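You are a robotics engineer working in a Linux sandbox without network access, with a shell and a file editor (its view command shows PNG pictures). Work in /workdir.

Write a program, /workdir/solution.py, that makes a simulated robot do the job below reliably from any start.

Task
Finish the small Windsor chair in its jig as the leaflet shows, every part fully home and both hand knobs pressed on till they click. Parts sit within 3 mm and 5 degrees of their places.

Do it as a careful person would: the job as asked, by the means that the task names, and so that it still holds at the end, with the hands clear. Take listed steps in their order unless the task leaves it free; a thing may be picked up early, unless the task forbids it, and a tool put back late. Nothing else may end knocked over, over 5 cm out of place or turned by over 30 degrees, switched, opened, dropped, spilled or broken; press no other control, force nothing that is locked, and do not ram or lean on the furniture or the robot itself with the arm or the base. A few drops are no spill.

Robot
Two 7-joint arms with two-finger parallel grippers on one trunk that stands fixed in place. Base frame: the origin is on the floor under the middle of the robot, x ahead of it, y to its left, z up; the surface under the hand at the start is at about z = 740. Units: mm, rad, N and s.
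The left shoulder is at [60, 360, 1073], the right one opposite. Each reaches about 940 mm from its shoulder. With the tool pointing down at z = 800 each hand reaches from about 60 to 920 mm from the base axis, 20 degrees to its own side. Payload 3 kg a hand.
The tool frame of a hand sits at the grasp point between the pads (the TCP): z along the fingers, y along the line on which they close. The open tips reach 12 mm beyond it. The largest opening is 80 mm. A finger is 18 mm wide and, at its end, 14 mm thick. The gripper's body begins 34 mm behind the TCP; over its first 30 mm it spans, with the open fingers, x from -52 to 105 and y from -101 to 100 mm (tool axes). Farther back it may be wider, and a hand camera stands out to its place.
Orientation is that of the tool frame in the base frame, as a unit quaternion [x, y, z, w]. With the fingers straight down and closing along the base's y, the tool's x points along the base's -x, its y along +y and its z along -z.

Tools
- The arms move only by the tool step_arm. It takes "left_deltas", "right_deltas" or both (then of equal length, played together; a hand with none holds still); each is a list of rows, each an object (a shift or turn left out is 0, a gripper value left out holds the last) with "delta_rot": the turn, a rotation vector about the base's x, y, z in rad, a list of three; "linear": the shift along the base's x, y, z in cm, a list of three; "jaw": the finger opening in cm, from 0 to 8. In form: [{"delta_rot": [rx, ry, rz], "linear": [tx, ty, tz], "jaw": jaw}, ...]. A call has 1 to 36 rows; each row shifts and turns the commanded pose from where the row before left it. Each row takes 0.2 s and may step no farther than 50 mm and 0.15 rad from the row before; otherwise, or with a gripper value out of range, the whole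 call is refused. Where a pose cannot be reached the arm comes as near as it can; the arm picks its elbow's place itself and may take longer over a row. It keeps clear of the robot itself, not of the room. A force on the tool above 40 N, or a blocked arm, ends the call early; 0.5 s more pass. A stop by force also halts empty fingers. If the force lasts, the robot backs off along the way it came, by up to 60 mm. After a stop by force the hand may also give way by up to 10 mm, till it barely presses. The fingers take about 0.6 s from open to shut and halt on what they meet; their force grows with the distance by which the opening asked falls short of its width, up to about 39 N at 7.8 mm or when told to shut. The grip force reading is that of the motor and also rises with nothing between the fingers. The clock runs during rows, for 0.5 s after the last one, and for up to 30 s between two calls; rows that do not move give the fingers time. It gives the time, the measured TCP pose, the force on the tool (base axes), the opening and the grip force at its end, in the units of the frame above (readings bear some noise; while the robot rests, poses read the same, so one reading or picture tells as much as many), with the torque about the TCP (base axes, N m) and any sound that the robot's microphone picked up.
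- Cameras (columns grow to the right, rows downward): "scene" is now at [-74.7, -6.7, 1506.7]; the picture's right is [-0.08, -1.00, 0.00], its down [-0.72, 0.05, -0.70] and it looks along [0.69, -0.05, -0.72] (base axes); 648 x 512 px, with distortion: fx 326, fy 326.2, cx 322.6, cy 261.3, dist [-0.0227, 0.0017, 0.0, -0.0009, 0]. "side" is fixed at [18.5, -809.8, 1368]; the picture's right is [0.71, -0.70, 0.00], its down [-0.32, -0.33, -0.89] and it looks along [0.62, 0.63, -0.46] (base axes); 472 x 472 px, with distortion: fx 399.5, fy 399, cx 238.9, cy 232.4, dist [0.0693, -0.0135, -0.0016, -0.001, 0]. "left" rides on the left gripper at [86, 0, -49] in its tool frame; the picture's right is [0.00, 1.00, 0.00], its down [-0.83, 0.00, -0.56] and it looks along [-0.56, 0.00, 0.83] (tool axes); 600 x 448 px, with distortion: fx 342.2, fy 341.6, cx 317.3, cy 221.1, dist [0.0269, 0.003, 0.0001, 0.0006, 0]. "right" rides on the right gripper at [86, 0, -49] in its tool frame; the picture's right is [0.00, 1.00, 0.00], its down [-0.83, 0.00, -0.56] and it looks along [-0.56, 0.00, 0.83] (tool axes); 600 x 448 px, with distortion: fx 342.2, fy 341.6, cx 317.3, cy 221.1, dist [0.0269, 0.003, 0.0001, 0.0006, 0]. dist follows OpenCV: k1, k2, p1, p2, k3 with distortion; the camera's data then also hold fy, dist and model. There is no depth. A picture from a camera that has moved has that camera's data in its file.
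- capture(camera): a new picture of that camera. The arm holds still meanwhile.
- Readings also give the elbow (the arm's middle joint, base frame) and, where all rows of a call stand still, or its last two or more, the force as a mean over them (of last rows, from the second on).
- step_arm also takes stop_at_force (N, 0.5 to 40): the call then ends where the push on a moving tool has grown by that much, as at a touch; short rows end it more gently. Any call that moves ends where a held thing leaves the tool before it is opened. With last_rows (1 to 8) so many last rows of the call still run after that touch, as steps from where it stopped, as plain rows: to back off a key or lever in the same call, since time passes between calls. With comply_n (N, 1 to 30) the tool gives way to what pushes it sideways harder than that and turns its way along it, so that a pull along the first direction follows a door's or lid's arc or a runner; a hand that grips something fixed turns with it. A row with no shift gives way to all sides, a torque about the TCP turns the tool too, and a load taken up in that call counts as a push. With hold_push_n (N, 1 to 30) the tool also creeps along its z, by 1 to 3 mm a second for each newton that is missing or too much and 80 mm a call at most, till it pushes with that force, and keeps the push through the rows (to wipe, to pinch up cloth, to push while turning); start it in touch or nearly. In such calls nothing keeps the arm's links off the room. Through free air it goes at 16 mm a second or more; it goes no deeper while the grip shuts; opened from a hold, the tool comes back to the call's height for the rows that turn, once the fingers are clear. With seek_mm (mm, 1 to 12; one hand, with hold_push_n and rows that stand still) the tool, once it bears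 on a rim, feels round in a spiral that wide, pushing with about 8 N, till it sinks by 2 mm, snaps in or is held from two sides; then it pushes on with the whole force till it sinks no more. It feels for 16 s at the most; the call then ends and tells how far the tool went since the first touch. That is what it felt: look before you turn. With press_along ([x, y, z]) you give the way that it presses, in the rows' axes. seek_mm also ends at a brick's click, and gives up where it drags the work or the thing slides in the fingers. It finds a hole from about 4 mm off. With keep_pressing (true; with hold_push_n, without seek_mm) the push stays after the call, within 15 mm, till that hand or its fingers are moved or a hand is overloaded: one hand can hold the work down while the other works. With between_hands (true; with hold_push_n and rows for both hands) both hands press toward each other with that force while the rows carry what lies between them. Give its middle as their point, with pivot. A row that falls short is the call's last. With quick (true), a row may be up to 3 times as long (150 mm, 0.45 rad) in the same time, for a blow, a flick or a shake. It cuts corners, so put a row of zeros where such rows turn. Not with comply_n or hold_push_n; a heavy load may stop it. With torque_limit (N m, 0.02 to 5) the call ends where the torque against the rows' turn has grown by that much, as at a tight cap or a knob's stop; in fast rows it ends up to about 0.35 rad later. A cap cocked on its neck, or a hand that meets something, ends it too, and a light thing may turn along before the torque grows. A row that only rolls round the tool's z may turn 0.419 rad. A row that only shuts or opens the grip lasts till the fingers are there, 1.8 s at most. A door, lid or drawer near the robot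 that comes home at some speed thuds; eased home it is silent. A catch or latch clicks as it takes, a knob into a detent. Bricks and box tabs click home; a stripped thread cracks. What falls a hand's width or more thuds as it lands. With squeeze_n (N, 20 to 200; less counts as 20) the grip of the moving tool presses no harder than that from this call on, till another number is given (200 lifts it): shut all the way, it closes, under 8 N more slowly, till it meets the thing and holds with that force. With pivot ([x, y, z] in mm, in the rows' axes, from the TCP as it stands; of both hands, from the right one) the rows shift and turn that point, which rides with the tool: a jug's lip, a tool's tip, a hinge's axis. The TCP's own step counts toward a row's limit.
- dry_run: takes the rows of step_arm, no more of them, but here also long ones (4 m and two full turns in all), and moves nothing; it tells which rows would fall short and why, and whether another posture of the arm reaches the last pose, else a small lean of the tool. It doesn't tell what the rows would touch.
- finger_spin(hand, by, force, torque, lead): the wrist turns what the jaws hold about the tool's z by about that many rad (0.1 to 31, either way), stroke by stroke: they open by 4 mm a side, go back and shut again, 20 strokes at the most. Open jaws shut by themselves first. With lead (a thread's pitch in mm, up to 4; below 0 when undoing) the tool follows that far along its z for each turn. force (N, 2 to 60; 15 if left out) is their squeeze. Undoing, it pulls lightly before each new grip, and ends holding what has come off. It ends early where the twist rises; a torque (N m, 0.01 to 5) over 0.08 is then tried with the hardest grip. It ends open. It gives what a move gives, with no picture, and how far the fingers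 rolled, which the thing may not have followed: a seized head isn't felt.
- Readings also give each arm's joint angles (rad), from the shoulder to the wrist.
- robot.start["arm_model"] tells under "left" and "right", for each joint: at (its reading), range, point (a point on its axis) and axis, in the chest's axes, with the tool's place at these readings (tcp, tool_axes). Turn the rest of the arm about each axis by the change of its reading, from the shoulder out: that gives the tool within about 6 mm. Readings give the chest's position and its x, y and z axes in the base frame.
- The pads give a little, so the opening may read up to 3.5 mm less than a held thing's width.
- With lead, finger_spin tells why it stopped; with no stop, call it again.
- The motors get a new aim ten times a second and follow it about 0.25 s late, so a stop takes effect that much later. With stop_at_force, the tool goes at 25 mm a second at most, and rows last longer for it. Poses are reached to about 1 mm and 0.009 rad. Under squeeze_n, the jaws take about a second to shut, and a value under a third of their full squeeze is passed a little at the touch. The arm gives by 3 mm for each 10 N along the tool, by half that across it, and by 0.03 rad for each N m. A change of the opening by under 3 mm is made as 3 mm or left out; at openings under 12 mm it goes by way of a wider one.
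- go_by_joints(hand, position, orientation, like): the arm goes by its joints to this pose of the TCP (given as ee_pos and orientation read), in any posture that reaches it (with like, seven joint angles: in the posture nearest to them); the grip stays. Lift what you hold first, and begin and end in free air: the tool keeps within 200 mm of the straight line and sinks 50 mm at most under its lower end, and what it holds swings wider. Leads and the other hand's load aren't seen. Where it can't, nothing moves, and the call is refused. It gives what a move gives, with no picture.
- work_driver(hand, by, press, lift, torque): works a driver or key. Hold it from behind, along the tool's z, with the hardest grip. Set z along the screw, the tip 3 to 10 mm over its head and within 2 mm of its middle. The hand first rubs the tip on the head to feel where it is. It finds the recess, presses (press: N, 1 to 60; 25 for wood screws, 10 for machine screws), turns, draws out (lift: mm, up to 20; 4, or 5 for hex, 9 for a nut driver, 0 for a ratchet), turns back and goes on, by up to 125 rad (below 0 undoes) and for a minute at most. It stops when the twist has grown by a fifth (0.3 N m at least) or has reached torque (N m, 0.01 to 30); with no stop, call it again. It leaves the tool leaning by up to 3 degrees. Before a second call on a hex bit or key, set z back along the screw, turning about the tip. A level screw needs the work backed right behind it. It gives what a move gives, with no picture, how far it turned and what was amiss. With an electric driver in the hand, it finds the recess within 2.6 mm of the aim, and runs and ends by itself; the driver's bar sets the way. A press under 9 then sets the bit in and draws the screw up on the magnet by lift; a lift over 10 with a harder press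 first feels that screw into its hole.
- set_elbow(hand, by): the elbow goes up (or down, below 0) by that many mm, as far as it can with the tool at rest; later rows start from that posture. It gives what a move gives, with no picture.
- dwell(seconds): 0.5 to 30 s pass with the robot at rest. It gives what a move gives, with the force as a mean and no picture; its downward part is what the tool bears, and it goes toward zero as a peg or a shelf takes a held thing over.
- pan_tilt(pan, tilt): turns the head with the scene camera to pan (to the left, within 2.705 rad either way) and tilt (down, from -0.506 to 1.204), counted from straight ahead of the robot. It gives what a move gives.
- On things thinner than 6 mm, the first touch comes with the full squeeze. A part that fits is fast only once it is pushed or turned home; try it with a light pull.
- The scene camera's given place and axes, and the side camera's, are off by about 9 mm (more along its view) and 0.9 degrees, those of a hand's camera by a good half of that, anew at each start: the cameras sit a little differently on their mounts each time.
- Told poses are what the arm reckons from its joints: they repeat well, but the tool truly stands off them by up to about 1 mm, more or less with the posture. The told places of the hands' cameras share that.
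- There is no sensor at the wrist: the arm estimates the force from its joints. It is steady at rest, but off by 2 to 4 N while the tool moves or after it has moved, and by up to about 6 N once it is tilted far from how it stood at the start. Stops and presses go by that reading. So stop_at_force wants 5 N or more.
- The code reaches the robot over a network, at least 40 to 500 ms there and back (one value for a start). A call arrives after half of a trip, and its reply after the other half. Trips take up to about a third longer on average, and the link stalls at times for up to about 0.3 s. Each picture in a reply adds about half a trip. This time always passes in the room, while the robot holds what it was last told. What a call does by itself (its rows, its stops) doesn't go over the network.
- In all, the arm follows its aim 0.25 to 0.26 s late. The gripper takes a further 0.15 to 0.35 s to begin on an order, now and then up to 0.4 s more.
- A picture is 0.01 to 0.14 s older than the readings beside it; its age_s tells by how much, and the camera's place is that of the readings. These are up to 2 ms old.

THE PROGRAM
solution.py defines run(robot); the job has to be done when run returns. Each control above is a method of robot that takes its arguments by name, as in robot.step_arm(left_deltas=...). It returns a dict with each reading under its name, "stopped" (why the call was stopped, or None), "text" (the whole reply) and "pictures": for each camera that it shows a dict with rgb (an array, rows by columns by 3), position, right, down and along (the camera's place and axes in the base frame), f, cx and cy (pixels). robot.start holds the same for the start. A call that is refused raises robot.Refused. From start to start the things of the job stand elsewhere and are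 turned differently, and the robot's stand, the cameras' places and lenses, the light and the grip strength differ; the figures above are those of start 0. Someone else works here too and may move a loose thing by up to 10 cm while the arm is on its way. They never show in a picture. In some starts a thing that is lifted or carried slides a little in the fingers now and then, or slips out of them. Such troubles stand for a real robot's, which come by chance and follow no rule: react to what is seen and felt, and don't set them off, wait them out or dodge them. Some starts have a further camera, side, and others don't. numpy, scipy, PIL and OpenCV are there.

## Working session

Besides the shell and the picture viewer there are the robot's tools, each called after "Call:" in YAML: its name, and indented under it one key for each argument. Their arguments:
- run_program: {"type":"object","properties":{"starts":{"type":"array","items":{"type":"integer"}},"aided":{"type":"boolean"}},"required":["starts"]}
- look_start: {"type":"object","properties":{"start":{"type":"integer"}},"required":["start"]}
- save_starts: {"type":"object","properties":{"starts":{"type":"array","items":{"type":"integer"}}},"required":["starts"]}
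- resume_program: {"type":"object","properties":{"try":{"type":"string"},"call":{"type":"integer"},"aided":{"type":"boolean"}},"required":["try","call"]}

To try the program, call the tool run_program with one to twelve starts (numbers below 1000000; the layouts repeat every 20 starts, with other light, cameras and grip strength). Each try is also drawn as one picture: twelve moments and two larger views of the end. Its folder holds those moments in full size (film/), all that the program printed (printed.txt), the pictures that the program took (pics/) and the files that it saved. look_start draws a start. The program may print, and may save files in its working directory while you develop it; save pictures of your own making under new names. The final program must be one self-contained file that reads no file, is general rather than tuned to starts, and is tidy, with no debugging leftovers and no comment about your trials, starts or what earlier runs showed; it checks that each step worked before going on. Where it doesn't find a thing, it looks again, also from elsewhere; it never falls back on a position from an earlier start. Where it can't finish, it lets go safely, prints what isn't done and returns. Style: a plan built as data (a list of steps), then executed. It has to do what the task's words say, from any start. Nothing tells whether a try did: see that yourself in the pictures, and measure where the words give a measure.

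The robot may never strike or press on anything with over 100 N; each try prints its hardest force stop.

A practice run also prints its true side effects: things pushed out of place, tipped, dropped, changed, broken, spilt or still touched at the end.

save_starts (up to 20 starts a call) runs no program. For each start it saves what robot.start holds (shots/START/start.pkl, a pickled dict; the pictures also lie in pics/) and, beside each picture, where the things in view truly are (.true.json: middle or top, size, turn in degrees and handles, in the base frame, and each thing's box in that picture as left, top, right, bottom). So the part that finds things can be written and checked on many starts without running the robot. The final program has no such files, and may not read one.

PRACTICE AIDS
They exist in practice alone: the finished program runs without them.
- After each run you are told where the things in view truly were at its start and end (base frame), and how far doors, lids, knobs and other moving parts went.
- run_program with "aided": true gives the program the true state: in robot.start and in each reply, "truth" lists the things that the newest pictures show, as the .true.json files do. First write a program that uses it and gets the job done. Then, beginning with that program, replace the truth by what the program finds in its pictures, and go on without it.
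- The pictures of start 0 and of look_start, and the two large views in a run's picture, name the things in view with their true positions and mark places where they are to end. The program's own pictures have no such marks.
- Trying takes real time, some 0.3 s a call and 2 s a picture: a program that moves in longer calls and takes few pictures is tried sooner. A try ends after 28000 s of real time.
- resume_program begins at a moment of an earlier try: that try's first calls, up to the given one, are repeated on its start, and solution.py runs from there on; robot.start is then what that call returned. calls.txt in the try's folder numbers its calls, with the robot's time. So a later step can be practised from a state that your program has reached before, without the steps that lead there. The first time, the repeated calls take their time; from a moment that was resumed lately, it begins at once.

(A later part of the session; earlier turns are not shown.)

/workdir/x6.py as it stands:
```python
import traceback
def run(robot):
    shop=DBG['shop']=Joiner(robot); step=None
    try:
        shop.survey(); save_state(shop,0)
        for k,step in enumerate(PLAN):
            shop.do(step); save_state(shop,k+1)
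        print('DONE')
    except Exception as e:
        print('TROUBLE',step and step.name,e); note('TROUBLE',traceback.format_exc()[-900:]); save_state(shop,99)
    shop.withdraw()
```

```bash
cd /workdir && head -c 29000 src/h_job.py
```

```text
# ---------------------------------------------------------------- the job

TRIES = 14
FIRMEST = 28
MEETING = (500, 0, 1200)
DOWN = {"press_along": [0, 0, -1]}
# How far a part may have slid down between the fingers, in ranges that are tried one by one.
SLIDES = [(0, -1, 1), range(2, 7), range(7, 12), range(12, 18), range(18, 26), range(-2, -8, -1)]


@dataclass
class Step:
    name: str
    kind: Kind
    home: Pose


def steps(kind, places, height):
    return [Step(kind.name + f" {k + 1} of {len(places)}" * (len(places) > 1), kind, Pose(place + height * Z))
            for k, place in enumerate(places)]


PLAN = (steps(WEDGE, LEG_ENDS, -12) + steps(LONG, LONG_HOLES, -18) + steps(SHORT, SHORT_HOLES, -18)
        + steps(POST, POST_HOLES, -18) + steps(RAIL, [0 * Z], 56) + steps(KNOB, POST_HOLES, 68)
        + steps(CREST, [0 * Z], 145))


def in_fingers(kind, tool, expected, views):
    """Where a held part is, given that it may have slid or tipped between the pads, and how well that shows."""
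    frame = Pose(tool.p, about(Z, bearing(tool.R[:, 1]) - 90))
    inside = frame.inverse() * expected
    freedom = (2, 1.5, 1.5, 0.02, 0.02, 1e-5 if kind.spins is ROUND else 0.03)
    found = []
    for drops in SLIDES:
        guesses = [(0.002 * ahead ** 2 + 0.008 * abs(tip), frame * Pose((ahead, 0, -drop), about(Y, tip)) * inside)
                   for drop, ahead, tip in product(drops, either_way(1, 2, 3, 4), either_way(0.7, 1.5, 2.5, 4, 6, 8))]
        found.append(fit(kind.shape.plain, likeliest(kind.shape, guesses, views), views, freedom, 4, frame))
    return max(found, key=lambda f: f[1] - min(0.04, 0.01 * abs(f[0].p[2] - expected.p[2])))


class Joiner(Workshop):
    """Takes the parts one by one and sets them in."""

    backdrop = grasp = None

    # ------------------------------------------------------------ taking a part

    def planner(self, parts):
        return Planner({(hand, thing): Room(hand, self.standing(thing)) for hand in self.hands for thing in parts})

    def best_grasp(self, parts, home):
        """The best grasp on one of the parts: straight to the chair, or first to a handier spot on the bench."""
        planner, first = self.planner(parts), parts[0]
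        cost, grasp = planner.move(first.pose, False) if first.upturned else planner.move(home, True)
        if cost > AWKWARD and not (first.holder or first.upturned):
            cost, grasp = min((cost, grasp), self.planner([first]).relay(self.free_spots(first), home), key=lambda f: f[0])
        if grasp: grasp.cost = cost  #D
        return grasp

    def in_the_way(self, thing):
        """The fewest loose parts that must be moved for a hand to get at this one."""
        others = [t for t in self.things if t.kind and not (t.home or t.lost or t is thing)]
        options = []
        for hand in self.hands:
            emptied = Planner({(hand, thing): Room(hand, self.standing(thing, *others))})
            alone = {t: Planner({(hand, thing): Room(hand, [(t.shape, t.pose)])}) for t in others}
            for hold in thing.kind.rescues if thing.lies else thing.kind.holds:
                if (cost := emptied.taking(hand, thing, hold, thing.pose)[0]) < np.inf:
                    parts = [t for t in others if alone[t].taking(hand, thing, hold, thing.pose)[0] == np.inf]
                    options += [(cost + hold.cost + 10 * len(parts), parts)] * bool(parts)
        return min(options, key=lambda option: option[0], default=(0, []))[1]

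    def clearing(self, thing, depth=2):
        """A grasp that sets aside a part which is in the way of this one."""
        parts = self.in_the_way(thing) if depth else []
        note("in the way", [(t.kind.name, t.pose.p) for t in parts])  #D
        for part in parts:
            home = next(step.home for step in PLAN if step.kind is part.kind)
            if grasp := self.planner([part]).relay(self.free_spots(part, thing), home)[1]:
                grasp.cost = 0.0  #D
                return grasp
        return next(filter(None, (self.clearing(part, depth - 1) for part in parts)), None)

    def plan(self, step):
        """The grasp for a step. A fallen part comes first; if it can't go to this place, it waits for a later one."""
        loose = self.loose(step.kind)
        for parts in [[thing] for thing in loose if thing.fallen] + [[thing for thing in loose if not thing.fallen]]:
            if parts and (grasp := self.best_grasp(parts, step.home)):
                return grasp
        for thing in loose:
            if grasp := self.clearing(thing):
                return grasp
        raise Hopeless(f"neither hand can take the {step.kind.name} to its place")

    def choose(self, step):
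        """Picks the part and the grasp for a step, once that part has been seen from close by."""
        for thing in self.loose(step.kind):
            if thing.lost:
                self.refind(thing)
            if thing.fallen and not thing.measured:
                self.measure(self.nearest_hand(thing), thing)
        while True:
            grasp = self.plan(step)
            self.make_way(grasp.hand)
            if grasp.thing.measured:
                return grasp
            self.measure(grasp.hand, grasp.thing)

    def measure(self, hand, thing):
        self.inspect(hand, [t for t in self.things if t.holder is thing.holder] if thing.holder else [thing])
        if not thing.measured:
            raise Lost(thing)

    def still_there(self, grasp):
        """Looks at the part under the fingers; gives how far it stands from where it was measured."""
        view, thing = self.look(grasp.hand), grasp.thing
        seen, share = fit(thing.shape, thing.pose, self.bare([view], thing), (3, 3, 1, 0.003, 0.003, 0.01), 8)
        point = thing.pose.local(grasp.start(grasp.hold.tool.p))
        off = seen(point) - thing.pose(point)
        note("before grip", share, off, view.tag)  #D
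        return off if share > 0.45 and np.linalg.norm(np.cross(off, unit(seen(point) - view.pose.p))) < 4.5 else None

    def come_down(self, grasp, tool):
        """Brings the open fingers down round the part and shuts them; tells what went wrong, if anything."""
        hand, thing, hold = grasp.hand, grasp.thing, grasp.hold
        over = tool.p + (grasp.start(thing.shape.points)[:, 2].max() - tool.p[2] + 18) * hold.way_up(grasp.start)
        hand.shift(over - hand.pose.p)
        hand.settle(over, within=0.6)
        if hand.shift(tool.p - hand.pose.p, 5, stop_at_force=8)["stopped"] and hand.pose.p[2] > tool.p[2] + 3:
            return "can't be got between the fingers"
        if not thing.holder and self.still_there(grasp) is None:
            return MOVED
        hand.grip(0)
        st(hand, "gripped")  #D
        if not hold.fits(hand.opening):
            hand.grip(hold.span + 14)
            return "wasn't gripped"

    def take(self, grasp):
        hand, thing, hold = grasp.hand, grasp.thing, grasp.hold
        up, height = hold.way_up(grasp.start), rise(thing.kind, grasp.start, hold)
        above = (grasp.start * hold.tool).shifted(height * up)
        self.travel(hand, above, jaw=hold.span + 14)
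        self.backdrop = self.look(self.other(hand)) if self.post_watcher(grasp) else None
        off = self.still_there(grasp)
        if off is None:
            raise Lost(thing)
        across = hand.pose.R[:, 1]
        grasp.start, thing.pose = (pose.shifted(across * (off @ across)) for pose in (grasp.start, thing.pose))
        tool = grasp.start * hold.tool
        self.clear_way(hand, tool)
        if mishap := self.come_down(grasp, tool):
            hand.shift((above.p[2] - hand.pose.p[2]) * up, 20)
            hand.failures += [tool] * (thing.fallen and mishap != MOVED)
            raise Lost(thing, mishap) if thing.holder or mishap == MOVED else Fallen(thing, mishap)
        pose = hand.pose.inverse() * grasp.start
        hand.load = Load(thing, pose.shifted(-Y * pose(hold.tool.p)[1]), hand.opening)
        hand.clicked = False
        hand.shift((height if hold.slanted else 40) * up, 10)
        st(hand, "lifted")  #D

    def clear_way(self, hand, goal):
        """Makes sure that the arm can go straight to a goal close by."""
        if not hand.reaches(goal):
            self.park(self.other(hand), insist=False)
            if not hand.reaches(goal):
                hand.failures.append(goal)
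                raise Blocked(f"the {hand.side} hand can't reach down there")

    # ------------------------------------------------------------ watching it

    def post_watcher(self, grasp):
        """Puts the other hand where it sees the part, over its place, from the side; tells whether it got there."""
        hand, watcher, kind = grasp.hand, self.other(grasp.hand), grasp.thing.kind
        hover = grasp.goal.shifted((kind.stroke + kind.hover) * Z)
        tool = grasp.goal * grasp.hold.tool
        working = [shape for pose in (tool.shifted(height * Z) for height in np.linspace(0, kind.stroke + 70, 3))
                   for shape in [(hand_shape(45), pose)] + hand.posture_at(pose).balls]
        points = hover(kind.shape.points)
        targets = [points.mean(0) + share * np.ptp(points[:, 2]) * Z for share in (-0.45, -0.2, 0.1)]
        sight = Room(watcher, self.standing(grasp.thing) + [(hand_shape(round(grasp.hold.width)), hover * grasp.hold.tool)])
        facing = bearing(points.mean(0) - watcher.shoulder) - 45 * watcher.sign
        azimuth = min((hand.azimuth(tool) + aside for aside in (90, -90)), key=lambda a: abs(wrap(a - facing)))
        try:
            self.visit(watcher, (targets, azimuth, 22, 290, 0), sight, working, insist=False)
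        except Blocked:
            return False
        return True

    def watcher_posted(self, hand):
        return self.backdrop and self.other(hand).pose.near(self.backdrop.hand, 1)

    def anchor(self, view, hidden_by):
        """Sets a view's camera right by the leg ends, where it shows them."""
        seat, share = fit(DISCS, Pose(), [view.behind(hidden_by, 4).behind([(t.shape, t.pose) for t in self.things if t.home])],
                          (1, 1, 0.01, 1e-5, 1e-5, 1e-5), 3, Pose(0 * Z, view.pose.R))
        note("  anchor", share, seat.p, view.tag)  #D
        if share > 0.6 and np.linalg.norm(seat.p) < 2.5:
            view.pose = seat.inverse() * view.pose

    def watch(self, hand, thing):
        """Pictures of a thing on or over the chair from both hands, and of what has changed for the watching one."""
        views = [self.look(h) for h in (hand, self.other(hand))]
        for view in views:
            self.anchor(view, [(thing.shape, hand.pose * hand.load.pose if hand.load else thing.pose)])
        views = self.bare(views, thing)
        return views + [views[1].less(self.backdrop)] if self.watcher_posted(hand) else views

    def line_up(self, hand, hover):
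        """Measures how the held part sits in the fingers and brings it exactly over its place."""
        thing = hand.load.thing
        for _ in range(4):
            views, expected = self.watch(hand, thing), hand.pose * hand.load.pose
            pose, share = in_fingers(thing.kind, hand.pose, expected, views)
            case("hand", thing, hand, expected, views, self.backdrop, pose)  #D
            note("in hand", share, ps(pose), "moved", expected.to(pose) * (1, 1, 1, 57, 57, 57), [round(support(thing.shape, pose, [v]), 2) for v in views])  #D
            if share < 0.45:
                raise Trouble(f"the {thing.kind.name} can't be made out in the fingers")
            hand.load.pose = hand.pose.inverse() * pose
            if thing.kind.spins is ROUND:
                hover = Pose(hover.p, swing(pose.R[:, 2], Z) @ pose.R)
            off = pose.to(hover)
            if np.linalg.norm(off[3:]) > 0.008:
                hand.go(hover * hand.load.pose.inverse(), pace=15)
            hand.settle(hover.p, hand.load.pose.p)
            if np.linalg.norm(off[:2]) < 3 and abs(off[2]) < 5 and np.linalg.norm(off[3:]) < 0.04:
                return

    # ------------------------------------------------------------ setting it in

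    def press_in(self, hand, goal, feel):
        """Lowers the held part into its place and pushes it home; tells whether it went in."""
        kind = hand.load.thing.kind

        def proud():
            return (hand.pose * hand.load.pose).p[2] - goal.p[2]

        def push(force, **options):
            rows = 6 if options else min(36, 6 + int(max(0, proud()) / 2.5))
            hand.play([{}] * rows, hold_push_n=force, **DOWN, **options)
            note("pushed", force, options, proud(), hand.force, hand.opening)  #D

        way = proud() + 2
        self.clear_way(hand, hand.pose.shifted(-way * Z))
        hand.shift(-way * Z, way / 25, stop_at_force=8)
        note("lowered", proud(), hand.force)  #D
        if proud() > kind.entered:
            push(10)
        if proud() > kind.entered and feel:
            push(kind.push, seek_mm=4)
        if proud() > kind.entered and not hand.clicked:
            return False
        push(kind.push)
        if proud() > 2.5 and not hand.clicked:
            push(FIRMEST)
        return True

    def let_go(self, grasp, pose, up=Z):
        hand, thing = grasp.hand, grasp.thing
        hand.load, thing.pose = None, pose
        hand.grip(grasp.hold.width + 9)
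        hand.shift(rise(thing.kind, pose, grasp.hold) * up, 20)

    def put(self, grasp):
        hand, kind = grasp.hand, grasp.thing.kind
        hover = grasp.goal.shifted((kind.stroke + kind.hover) * Z)
        self.travel(hand, hover * hand.load.pose.inverse())
        for attempt, aside in enumerate([0] + either_way(1.2, 2.4)):
            if not self.watcher_posted(hand):
                self.post_watcher(grasp)
            self.line_up(hand, hover.shifted(aside * heading(hand.azimuth(hand.pose))))
            if self.press_in(hand, grasp.goal, attempt > 0 and kind in (LONG, SHORT, POST)):
                return
            hand.shift((hover.p[2] - (hand.pose * hand.load.pose).p[2]) * Z, 10)
        raise Trouble(f"the {kind.name} won't go in")

    def press_with_tips(self, grasp):
        """Presses a knob down with the shut fingers."""
        hand = grasp.hand
        above, tip = hand.pose.p, np.array([9 * np.clip(-4 * hand.pose.R[2, 0], -1, 1), 0, 12])
        hand.grip(0)
        hand.settle(grasp.goal.p + 26 * Z, tip)
        hand.shift(-10 * Z, 1.5, stop_at_force=8)
        for force in (18, FIRMEST):
            if not hand.clicked:
                hand.play([{}] * 8, hold_push_n=force, **DOWN)
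                note("poked", force, hand.pose(tip), hand.force)  #D
        hand.shift(above - hand.pose.p, 20)
        hand.grip(grasp.hold.width + 10)

    def press_in_grip(self, grasp, proud):
        """Grips a part that stands proud again and pushes it on."""
        hand = grasp.hand
        tool = (grasp.goal * grasp.hold.tool).shifted(proud * Z)
        hand.shift((tool.p[2] - hand.pose.p[2]) * Z, 5, stop_at_force=8)
        hand.grip(0)
        hand.load = Load(grasp.thing, grasp.hold.tool.inverse(), hand.opening)
        hand.play([{}] * 24, hold_push_n=FIRMEST, **DOWN)
        self.let_go(grasp, grasp.goal)

    def see_home(self, grasp):
        """Checks in pictures that the part is home, and that a knob has clicked; presses it on if not."""
        hand, thing, kind = grasp.hand, grasp.thing, grasp.thing.kind
        for _ in range(4):
            views = self.watch(hand, thing)
            guess = likeliest(kind.shape, [(0.02 * (h > 1), grasp.goal.shifted((x, y, h))) for h, x, y
                                           in product(range(kind.stroke), either_way(1), either_way(1))], views)
            pose, share = fit(kind.shape.plain, guess, views, (1.5, 1.5, 1.5, 0.01, 0.01, 0.01), 4)
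            proud = pose.p[2] - grasp.goal.p[2]
            case("set", thing, hand, grasp.goal, views, self.backdrop, pose)  #D
            note("set", share, ps(pose), "off", pose.p - grasp.goal.p, [round(support(thing.shape, pose, [v]), 2) for v in views])  #D
            if share < 0.4:
                raise Fallen(thing, "isn't in its place")
            if hand.clicked if kind is KNOB else proud < 2:
                thing.home = True
                return
            if kind is KNOB:
                self.press_with_tips(grasp)
            else:
                self.press_in_grip(grasp, proud)
        raise Trouble(f"the {kind.name} won't go fully home")

    def set_in(self, grasp):
        """Puts the held part in its place and sees it home; one that slips right over its place may be in it, too."""
        thing = grasp.thing
        try:
            self.put(grasp)
        except Fallen:
            if np.linalg.norm((thing.pose.p - grasp.goal.p)[:2]) > 6:
                raise
            note("dropped over its place")  #D
        thing.holder, thing.lost = None, False
        self.let_go(grasp, grasp.goal)
        self.see_home(grasp)

    # ------------------------------------------------------------ setting it aside

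    def ease_level(self, hand, level_tool, lever):
        """Lays a rail flat that has swung down in the fingers, pivoting it on its low end."""
        sag = min(1, (hand.pose.p[2] - level_tool.p[2]) / np.linalg.norm(lever))
        way = lever * (1 - np.sqrt(1 - sag ** 2))
        note("ease", sag, lever, way)  #D
        hand.shift(15 * Z)
        hand.shift(way, 20)
        hand.shift(-20 * Z, 5, stop_at_force=8)
        for step in (-way / 36, 0 * way):
            hand.play([hand.row(np.r_[step, 0, 0, 0])] * 36, hold_push_n=8, **DOWN)
            st(hand, "eased")  #D

    def put_down(self, grasp, goal):
        """Sets the held part down by touch, on the bench or in its holder."""
        hand, thing = grasp.hand, grasp.thing
        tool, ahead = goal * hand.load.pose.inverse(), heading(hand.azimuth(goal * grasp.hold.tool))
        lever = ahead * max((goal(thing.shape.points) - tool.p) @ ahead, key=abs) * (thing.kind in (RAIL, CREST))
        up = grasp.hold.way_up(goal) if goal is grasp.start else Z
        height = rise(thing.kind, goal, grasp.hold) + np.linalg.norm(lever)
        self.travel(hand, tool.shifted(height * up))
        hand.settle(tool.p + height * up)
        hand.shift(-(height + 2) * up, 5, stop_at_force=8)
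        short = hand.pose.p[2] - tool.p[2]
        note("put down", short, hand.force)  #D
        if goal.lean > 45:
            thing.holder, thing.fallen = None, True
        if thing.holder and short > 6:
            hand.play([{}] * 6, hold_push_n=8, seek_mm=4, **DOWN)
        elif lever.any() and short > 12:
            self.ease_level(hand, tool, lever)
            thing.lost = thing.fallen = True
        self.let_go(grasp, goal, up)
        thing.measured = False

    def pass_over(self, grasp):
        """Passes an upturned part to the other hand, which thus has it the right way up; gives that hand's grasp."""
        giver, taker, thing = grasp.hand, self.other(grasp.hand), grasp.thing
        self.travel(giver, giver.base * Pose(MEETING, hand_axes(-90 * giver.sign, 85)))
        pose = giver.pose * giver.load.pose * Pose(30 * Z, about(X, 180))
        planner, spots = self.planner([thing]), self.free_spots(thing)[:150]
        options = [(cost + hold.cost + effort(taker, [tool]) + 6 * max(0, tool.R[2, 2]) + 3 * tool.R[2, 0], (hold, spot))
                   for hold in thing.kind.holds for tool in [pose * hold.tool] for cost, spot in spots
                   if np.linalg.norm(tool.p - giver.pose.p) > 33]
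        option = cheapest(options, lambda option: planner.placing(taker, thing, *option)[0])[1]
        if option is None:
            raise Blocked(f"the {taker.side} hand can't take the {thing.kind.name} over")
        hold, spot = option
        tool = pose * hold.tool
        note("pass", hold.tool.p, tool.p, tool.R, ps(spot))  #D
        self.travel(taker, tool * Pose(-60 * Z), jaw=hold.width + 20, insist=False)
        taker.shift(tool.p - taker.pose.p, 5, stop_at_force=8)
        taker.grip(0)
        st(taker, "taken over")  #D
        if not hold.fits(taker.opening):
            taker.release(hold.width + 20)
            raise Trouble(f"the {taker.side} hand didn't get hold of the {thing.kind.name}")
        taker.load, thing.upturned = Load(thing, taker.pose.inverse() * pose, taker.opening), False
        self.grasp = Grasp(taker, thing, hold, spot, spot, False)
        giver.release(hold.width + 20)
        self.make_way(taker)
        return self.grasp

    # ------------------------------------------------------------ the steps

    def attempt(self, step):
        """Brings a part home, or at least to where it is better taken; tells whether it is home."""
        grasp = self.grasp = self.choose(step)
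        tool = grasp.hold.tool  #D
        note("==", step.name, grasp.hand.side, "cost", grasp.cost, "tilt", round(angle_between(tool.R[:, 2], -Z)), tool.p, "az",  #D
             round(grasp.hand.azimuth(grasp.start * tool)), round(grasp.hand.azimuth(grasp.goal * tool)), "" if grasp.final else "RELAY " + ps(grasp.goal))  #D
        self.take(grasp)
        if grasp.final:
            self.set_in(grasp)
        else:
            if grasp.thing.upturned:
                grasp = self.pass_over(grasp)
            self.put_down(grasp, grasp.goal)
        return grasp.final

    def put_back(self):
        """Returns what a hand still holds to where it came from."""
        if self.grasp and self.grasp.hand.load:
            self.put_down(self.grasp, self.grasp.start)

    def do(self, step):
        """Carries out one step, beginning it anew when something goes wrong."""
        for hand in self.hands:
            hand.failures.clear()
        for _ in range(TRIES):
            try:
                self.put_back()
                if self.attempt(step):
                    return
            except Trouble as trouble:
                print(f"{step.name}: {trouble}")
                note("RETRY", step.name, trouble)  #D
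                save_state(self, "retry")  #D
        raise Hopeless(f"{step.name} failed {TRIES} times")

    def let_down(self):
        """Lowers what is still held till it rests on something, and lets go."""
        for hand in self.hands:
            if hand.load:
                hand.shift((BENCH - hand.pose.p[2]) * Z, 5, stop_at_force=8)
                hand.release(hand.load.width + 14)

    def withdraw(self):
        """Puts down what is still held and takes both hands clear."""
        parking = [partial(self.park, hand) for hand in sorted(self.hands, key=lambda hand: hand is not self.worker)]
        for action in [self.put_back, self.let_down] + parking:
            try:
                action()
            except Trouble as trouble:
                print(f"While withdrawing: {trouble}")
```

```bash
cd /workdir && cp -r src src_028 && ./mk.sh x6.py && python -c "compile(open('solution.py').read(),'s','exec')" && cat res.sh stats.py drops.py feas.py tab.sh dev.py ed.py
```

```text
#!/bin/bash
# res.sh <run dir> <steps done> : builds a solution that resumes from that state; prints the call number
n=$(grep "STATE $2\$" runs/$1/log.txt | tail -1 | sed 's/\[\([0-9]*\) .*/\1/')
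f=$(printf "/workdir/runs/$1/state%03d.pkl" $n)
cat > /tmp/xr.py <<F
import traceback
def run(robot):
    shop=DBG['shop']=Joiner(robot); load_state(shop,'$f')
    try:
        for k,step in list(enumerate(PLAN))[$2:${3:-99}]:
            shop.do(step); save_state(shop,k+1)
    except Exception as e:
        print('TROUBLE',step.name,e); note('TROUBLE',traceback.format_exc()[-600:])
F
./mk.sh /tmp/xr.py; echo call $n
import re,glob,sys,collections,numpy as np
S=collections.defaultdict(lambda:collections.defaultdict(list))
for f in sorted(glob.glob(f'runs/{sys.argv[1]}_*/log.txt')):
    kind=None; st=f.split('/')[1]
    for l in open(f):
        m=re.search(r'== ([a-z ]+?)( \d of \d)? (left|right) ',l)
        if m: kind=m.group(1); S[kind]['n'].append(1); name=l.split('== ')[1][:22]
        if not kind: continue
        if 'in hand' in l:
            sh=float(l.split('in hand ')[1].split()[0]); mv=np.array(re.search(r'moved \[([^\]]*)\]',l).group(1).split(),float)
            S[kind]['share'].append(sh); S[kind]['mv'].append(mv)
            if sh<0.5 or abs(mv[2])>2 or np.abs(mv[:2]).max()>2.5 or np.abs(mv[3:]).max()>2: print(st,name,l[:6],sh,mv)
        if 'lowered' in l: S[kind]['low'].append(float(l.split('lowered ')[1].split()[0]))
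        if 'pushed' in l: S[kind]['push'].append(float(l.split('} ')[1].split()[0]))
        if 'seek_mm' in l and 'pushed' in l: print(st,name,l.strip()[:100])
        if '] set' in l:
            S[kind]['set'].append(float(l.split('set ')[1].split()[0])); S[kind]['off'].append(np.array(re.search(r'off \[([^\]]*)\]',l).group(1).split(),float))
np.set_printoptions(suppress=True,linewidth=200,precision=2)
q=lambda a: np.percentile(a,[0,10,50,90,100]) if len(a) else None
for k,d in S.items():
    print(k,len(d['n']),'share',q(d['share']),'low',q(d['low']),'push',q(d['push']),'\n   set',q(d['set']),'offz',q([o[2] for o in d['off']]),'offxy',q([np.hypot(*o[:2]) for o in d['off']]))
import re,glob,sys
rows=[]
for d in sorted(glob.glob('runs/%s_start*'%sys.argv[1])):
    L=open(d+'/log.txt').read().split('\n')
    idx=[i for i,l in enumerate(L) if 'DROPPED' in l]
    for a,b in zip(idx,idx[1:]+[len(L)]):
        kind=re.search(r'DROPPED ([a-z ]+) \[(.*)\]',L[a]); seg=L[a:b]
        tr=[l for l in seg if 'TRUTH' in l]; t=''
        if tr:
            T=eval(tr[0].split('TRUTH ')[1]); 
            T=[x for x in T if abs(x[2])>3 or kind.group(1) in('arm rail','hand knob','crest rail')]
            t=' '.join('%s y%d t%d'%([round(v) for v in x[0]],x[1],x[2]) for x in T)
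        tb=[i for i,l in enumerate(seg) if 'TROUBLE' in l]; err=''
        if tb: err=[l for l in seg[tb[0]:] if 'Hopeless: ' in l][:1]; err=err[0][-42:] if err else '?'
        rows.append((kind.group(1),d[-3:],L[a].split()[0][1:],[round(float(v)) for v in kind.group(2).split()],t,sum('RETRY' in l for l in seg),err))
for r in sorted(rows): print(*r)
from dev import *
import sys
rng=np.random.default_rng(int(sys.argv[1])); N=int(sys.argv[2])
runs=sorted(glob.glob('runs/027_start*')+glob.glob('runs/025_start*'))
def sample():
    while True:
        d=runs[rng.integers(len(runs))]; sh=Joiner(FakeRobot()); sh.want_earlier=False
        load_state(sh,sorted(glob.glob(d+'/state*.pkl'))[0])
        k=int(rng.choice([i for i,s in enumerate(PLAN) if s.kind.side])); kind=PLAN[k].kind
        parts=sh.loose(kind); t=parts[rng.integers(len(parts))]; origin=t.pose.p.copy()
        last=max(i for i,s in enumerate(PLAN) if s.kind is kind)
        for s in PLAN[:last]:
            u=[x for x in sh.loose(s.kind) if x is not t][0]; u.pose=s.home; u.home=True; u.holder=None
        way=PLAN[k].home.p-origin; way[2]=0
        along=max(0,rng.uniform(-150,150)) if kind is not WEDGE else max(0,rng.uniform(-100,220))
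        for _ in range(30):
            c=origin+unit(way)*min(along,np.linalg.norm(way))+np.r_[rng.normal(0,25+0.2*kind.shape.length,2),0]
            tree=cKDTree(np.concatenate([p(s.points) for s,p in sh.standing(t)]))
            rack=[x for x in sh.things if x.shape is RACK][0]; q=rack.pose.local(c)
            floor=BENCH+22 if abs(q[0])<75 and abs(q[1])<109 else BENCH+10 if -97<c[0]<125 and abs(c[1])<122 else BENCH
            if floor==BENCH+10 and -84<c[0] and abs(c[1])<105 and rng.random()<0.75: floor=0
            pose=level(c[0],c[1],floor,rng.uniform(0,360))*(kind.shape.lying if kind is not KNOB or rng.random()<0.5 else Pose())
            P=pose(kind.shape.points); P=P[P[:,2]>floor+3]
            if tree.query(P)[0].min()>2.9 and sh.top.find_simplex(c[:2])>=0:
                t.pose,t.holder,t.fallen,t.measured=pose,None,True,True
                return d,sh,t,floor
if __name__=='__main__':
  for n in range(N):
    d,sh,t,floor=sample(); P=sh.planner([t]); t0=time.process_time()
    H=t.kind.rescues if t.lies else t.kind.holds
    ok=any(P.taking(h,t,hold,t.pose)[0]<np.inf for hold in H for h in sh.hands)
    w=[] if ok else sh.in_the_way(t)
    print(t.kind.name[:5],'direct' if ok else 'clear%d'%len(w) if w else 'NONE',d[-3:],int(floor-BENCH),np.round(t.points.mean(0)[:2]).astype(int),round(bearing(t.pose.R[:,2])) if t.lies else 'up',flush=True)
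cat /tmp/a.txt /tmp/b.txt | sed 's/^\(.....\) /\1_/; s/ _/_/; s/^arm p/arm_p/' | awk '{print $1}' | sort | uniq -c | awk '{printf "%s:%s  ",$2,$1}'; echo; cat /tmp/a.txt /tmp/b.txt | grep NONE | sort | sed 's/NONE //' | tr -s ' ' | tr '\n' ';'
import pickle,glob,sys,time,os
_src=''.join(open(f).read() for f in sorted(glob.glob('/workdir/src/[a-z]_*.py')))
open('/tmp/all_src.py','w').write(_src)
exec(compile(_src,'/tmp/all_src.py','exec'))
np.set_printoptions(suppress=True,linewidth=200,precision=2)
def ld(f):
    r=pickle.load(open(f,'rb')); return list(r['pictures'].values())[0] if 'pictures' in r else r
DBG['log']='print'
def ps_(p): return '%s yaw %.2f z-axis %s'%(np.round(p.p,2),p.yaw,np.round(np.degrees(p.R[:2,2]),2))
def overlay(v,items,s=4,pad=15):
    px=[v.project(p(sh.points)) for sh,p in items]; px=np.concatenate(px); H,W=v.rgb.shape[:2]
    a=np.clip(px.min(0)-pad,0,[W-9,H-9]).astype(int); b=np.clip(px.max(0)+pad,a+8,[W,H]).astype(int)
    im=cv2.resize(np.clip(v.rgb[a[1]:b[1],a[0]:b[0],::-1],0,255).astype(np.uint8),None,fx=s,fy=s,interpolation=cv2.INTER_CUBIC)
    for sh,p in items:
        P,n,f,w=v.edges(sh,p,1.5)
        for q,ww,g in zip(v.project(p(P)),w,f):
            cv2.circle(im,tuple(np.round(((q-a+.5)*s-.5)*8).astype(int).tolist()),8,(0,255,0) if ww>.5 and np.linalg.norm(q-g)<.9 else (0,0,255),-1,cv2.LINE_AA,3)
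    return im[::-1,::-1]
def sheet(ims,out,width=1600):
    rows=[[]]
    for i in ims:
        i=i[:,:width]
        if rows[-1] and sum(j.shape[1] for j in rows[-1])+i.shape[1]>width: rows.append([])
        rows[-1].append(i)
    R=[]
    for r in rows:
        h=max(i.shape[0] for i in r); x=np.hstack([np.pad(i,((0,h-i.shape[0]),(0,0),(0,0))) for i in r]); R.append(x)
    w=max(x.shape[1] for x in R)
    cv2.imwrite(out,np.vstack([np.pad(x,((0,0),(0,w-x.shape[1]),(0,0))) for x in R]))
def ortho(v,z,area,res):
    P=np.stack(np.broadcast_arrays(np.arange(area[1],area[0],-res)[:,None],np.arange(area[3],area[2],-res)[None],z),-1)
    uv=v.project(P); return (v.sample(v.rgb,uv)*v.shows(P)[...,None]).astype(np.uint8)[:,:,::-1].copy()

class FakeRobot:
    start={}
def shop_at(f):
    sh=Workshop(FakeRobot()); load_state(sh,f); return sh
def rgb(v): return v.rgb.astype(np.uint8)[::-1,::-1,::-1]
def cost(shape,pose,views):
    e=[]
    for v in views:
        E=v.edges(shape,pose,1.5); r=((v.project(pose(E[0]))-E[2])*E[1]).sum(1); e.append(np.minimum(r*r,1)*E[3]+(1-E[3]))
    return np.concatenate(e).mean()
def tune(make,p0,pose,views,step,freedom=FLAT):
    p=np.array(p0,float)
    for it in range(3):
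        for k in range(len(p)):
            c=[]
            for d in (-2,-1,0,1,2):
                q=p.copy(); q[k]+=d*step[k]/(1+it); sh=make(*q); po,_=fit(sh,pose,views,freedom,reach=3); c.append((cost(sh,po,views),d,q,po))
            _,_,p,pose=min(c,key=lambda c:c[:2])
    return p,round(float(cost(make(*p),pose,views)),2),ps(pose)
import re
def events(run,pat):
    """(dir, step name, call, line) of log lines"""
    for f in sorted(glob.glob(f'runs/{run}/log.txt')):
        name=None
        for l in open(f):
            m=re.search(r'== (.*?) (left|right) ',l)
            if m: name=m.group(1)
            if re.search(pat,l) and l[0]=='[': yield os.path.dirname(f),name,int(l[1:].split()[0]),l
HOMES={s.name:s for s in PLAN}
def upright(v,at,w,z0,z1,res=0.1):
    d=unit((at-v.pose.p)*(1,1,0)); r=np.cross(d,Z)
    P=at+np.arange(-w,w,res)[None,:,None]*r+np.arange(z1,z0,-res)[:,None,None]*Z
    return v.sample(v.rgb,v.project(P),cv2.INTER_CUBIC).clip(0,255).astype(np.uint8)[:,:,::-1].copy()
def cases(run,what,kinds):
    for f in sorted(glob.glob(f'runs/{run}/case*.pkl')):
        c=pickle.load(open(f,'rb'))
        if c['what']!=what or c['kind'] not in kinds: continue
        d=os.path.dirname(f); vs=[]
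        for tag,po,dep in c['views']:
            v=lv(f'{d}/{tag}.pkl'); v.pose=Pose(*po); v.depth=cv2.imdecode(dep,-1).astype(np.float32); vs.append(v)
        if c['backdrop']: vs.append(vs[1].less(lv(f"{d}/{c['backdrop']}.pkl")))
        yield f[5:].replace('_start',':').replace('case','').replace('.pkl',''),KINDS[c['kind']],Pose(*c['tool']),Pose(*c['expected']),Pose(*c['pose']),vs
def sub(f,a,b):
    s=open('/workdir/src/'+f).read(); assert s.count(a)==1,(f,a,s.count(a)); open('/workdir/src/'+f,'w').write(s.replace(a,b))
def cut(f,a,b,new):
    """replace from a up to (not including) b"""
    s=open('/workdir/src/'+f).read(); assert s.count(a)==1,(f,a,s.count(a)); i=s.index(a); j=s.index(b,i+1) if b else len(s)
    open('/workdir/src/'+f,'w').write(s[:i]+new+s[j:])
```

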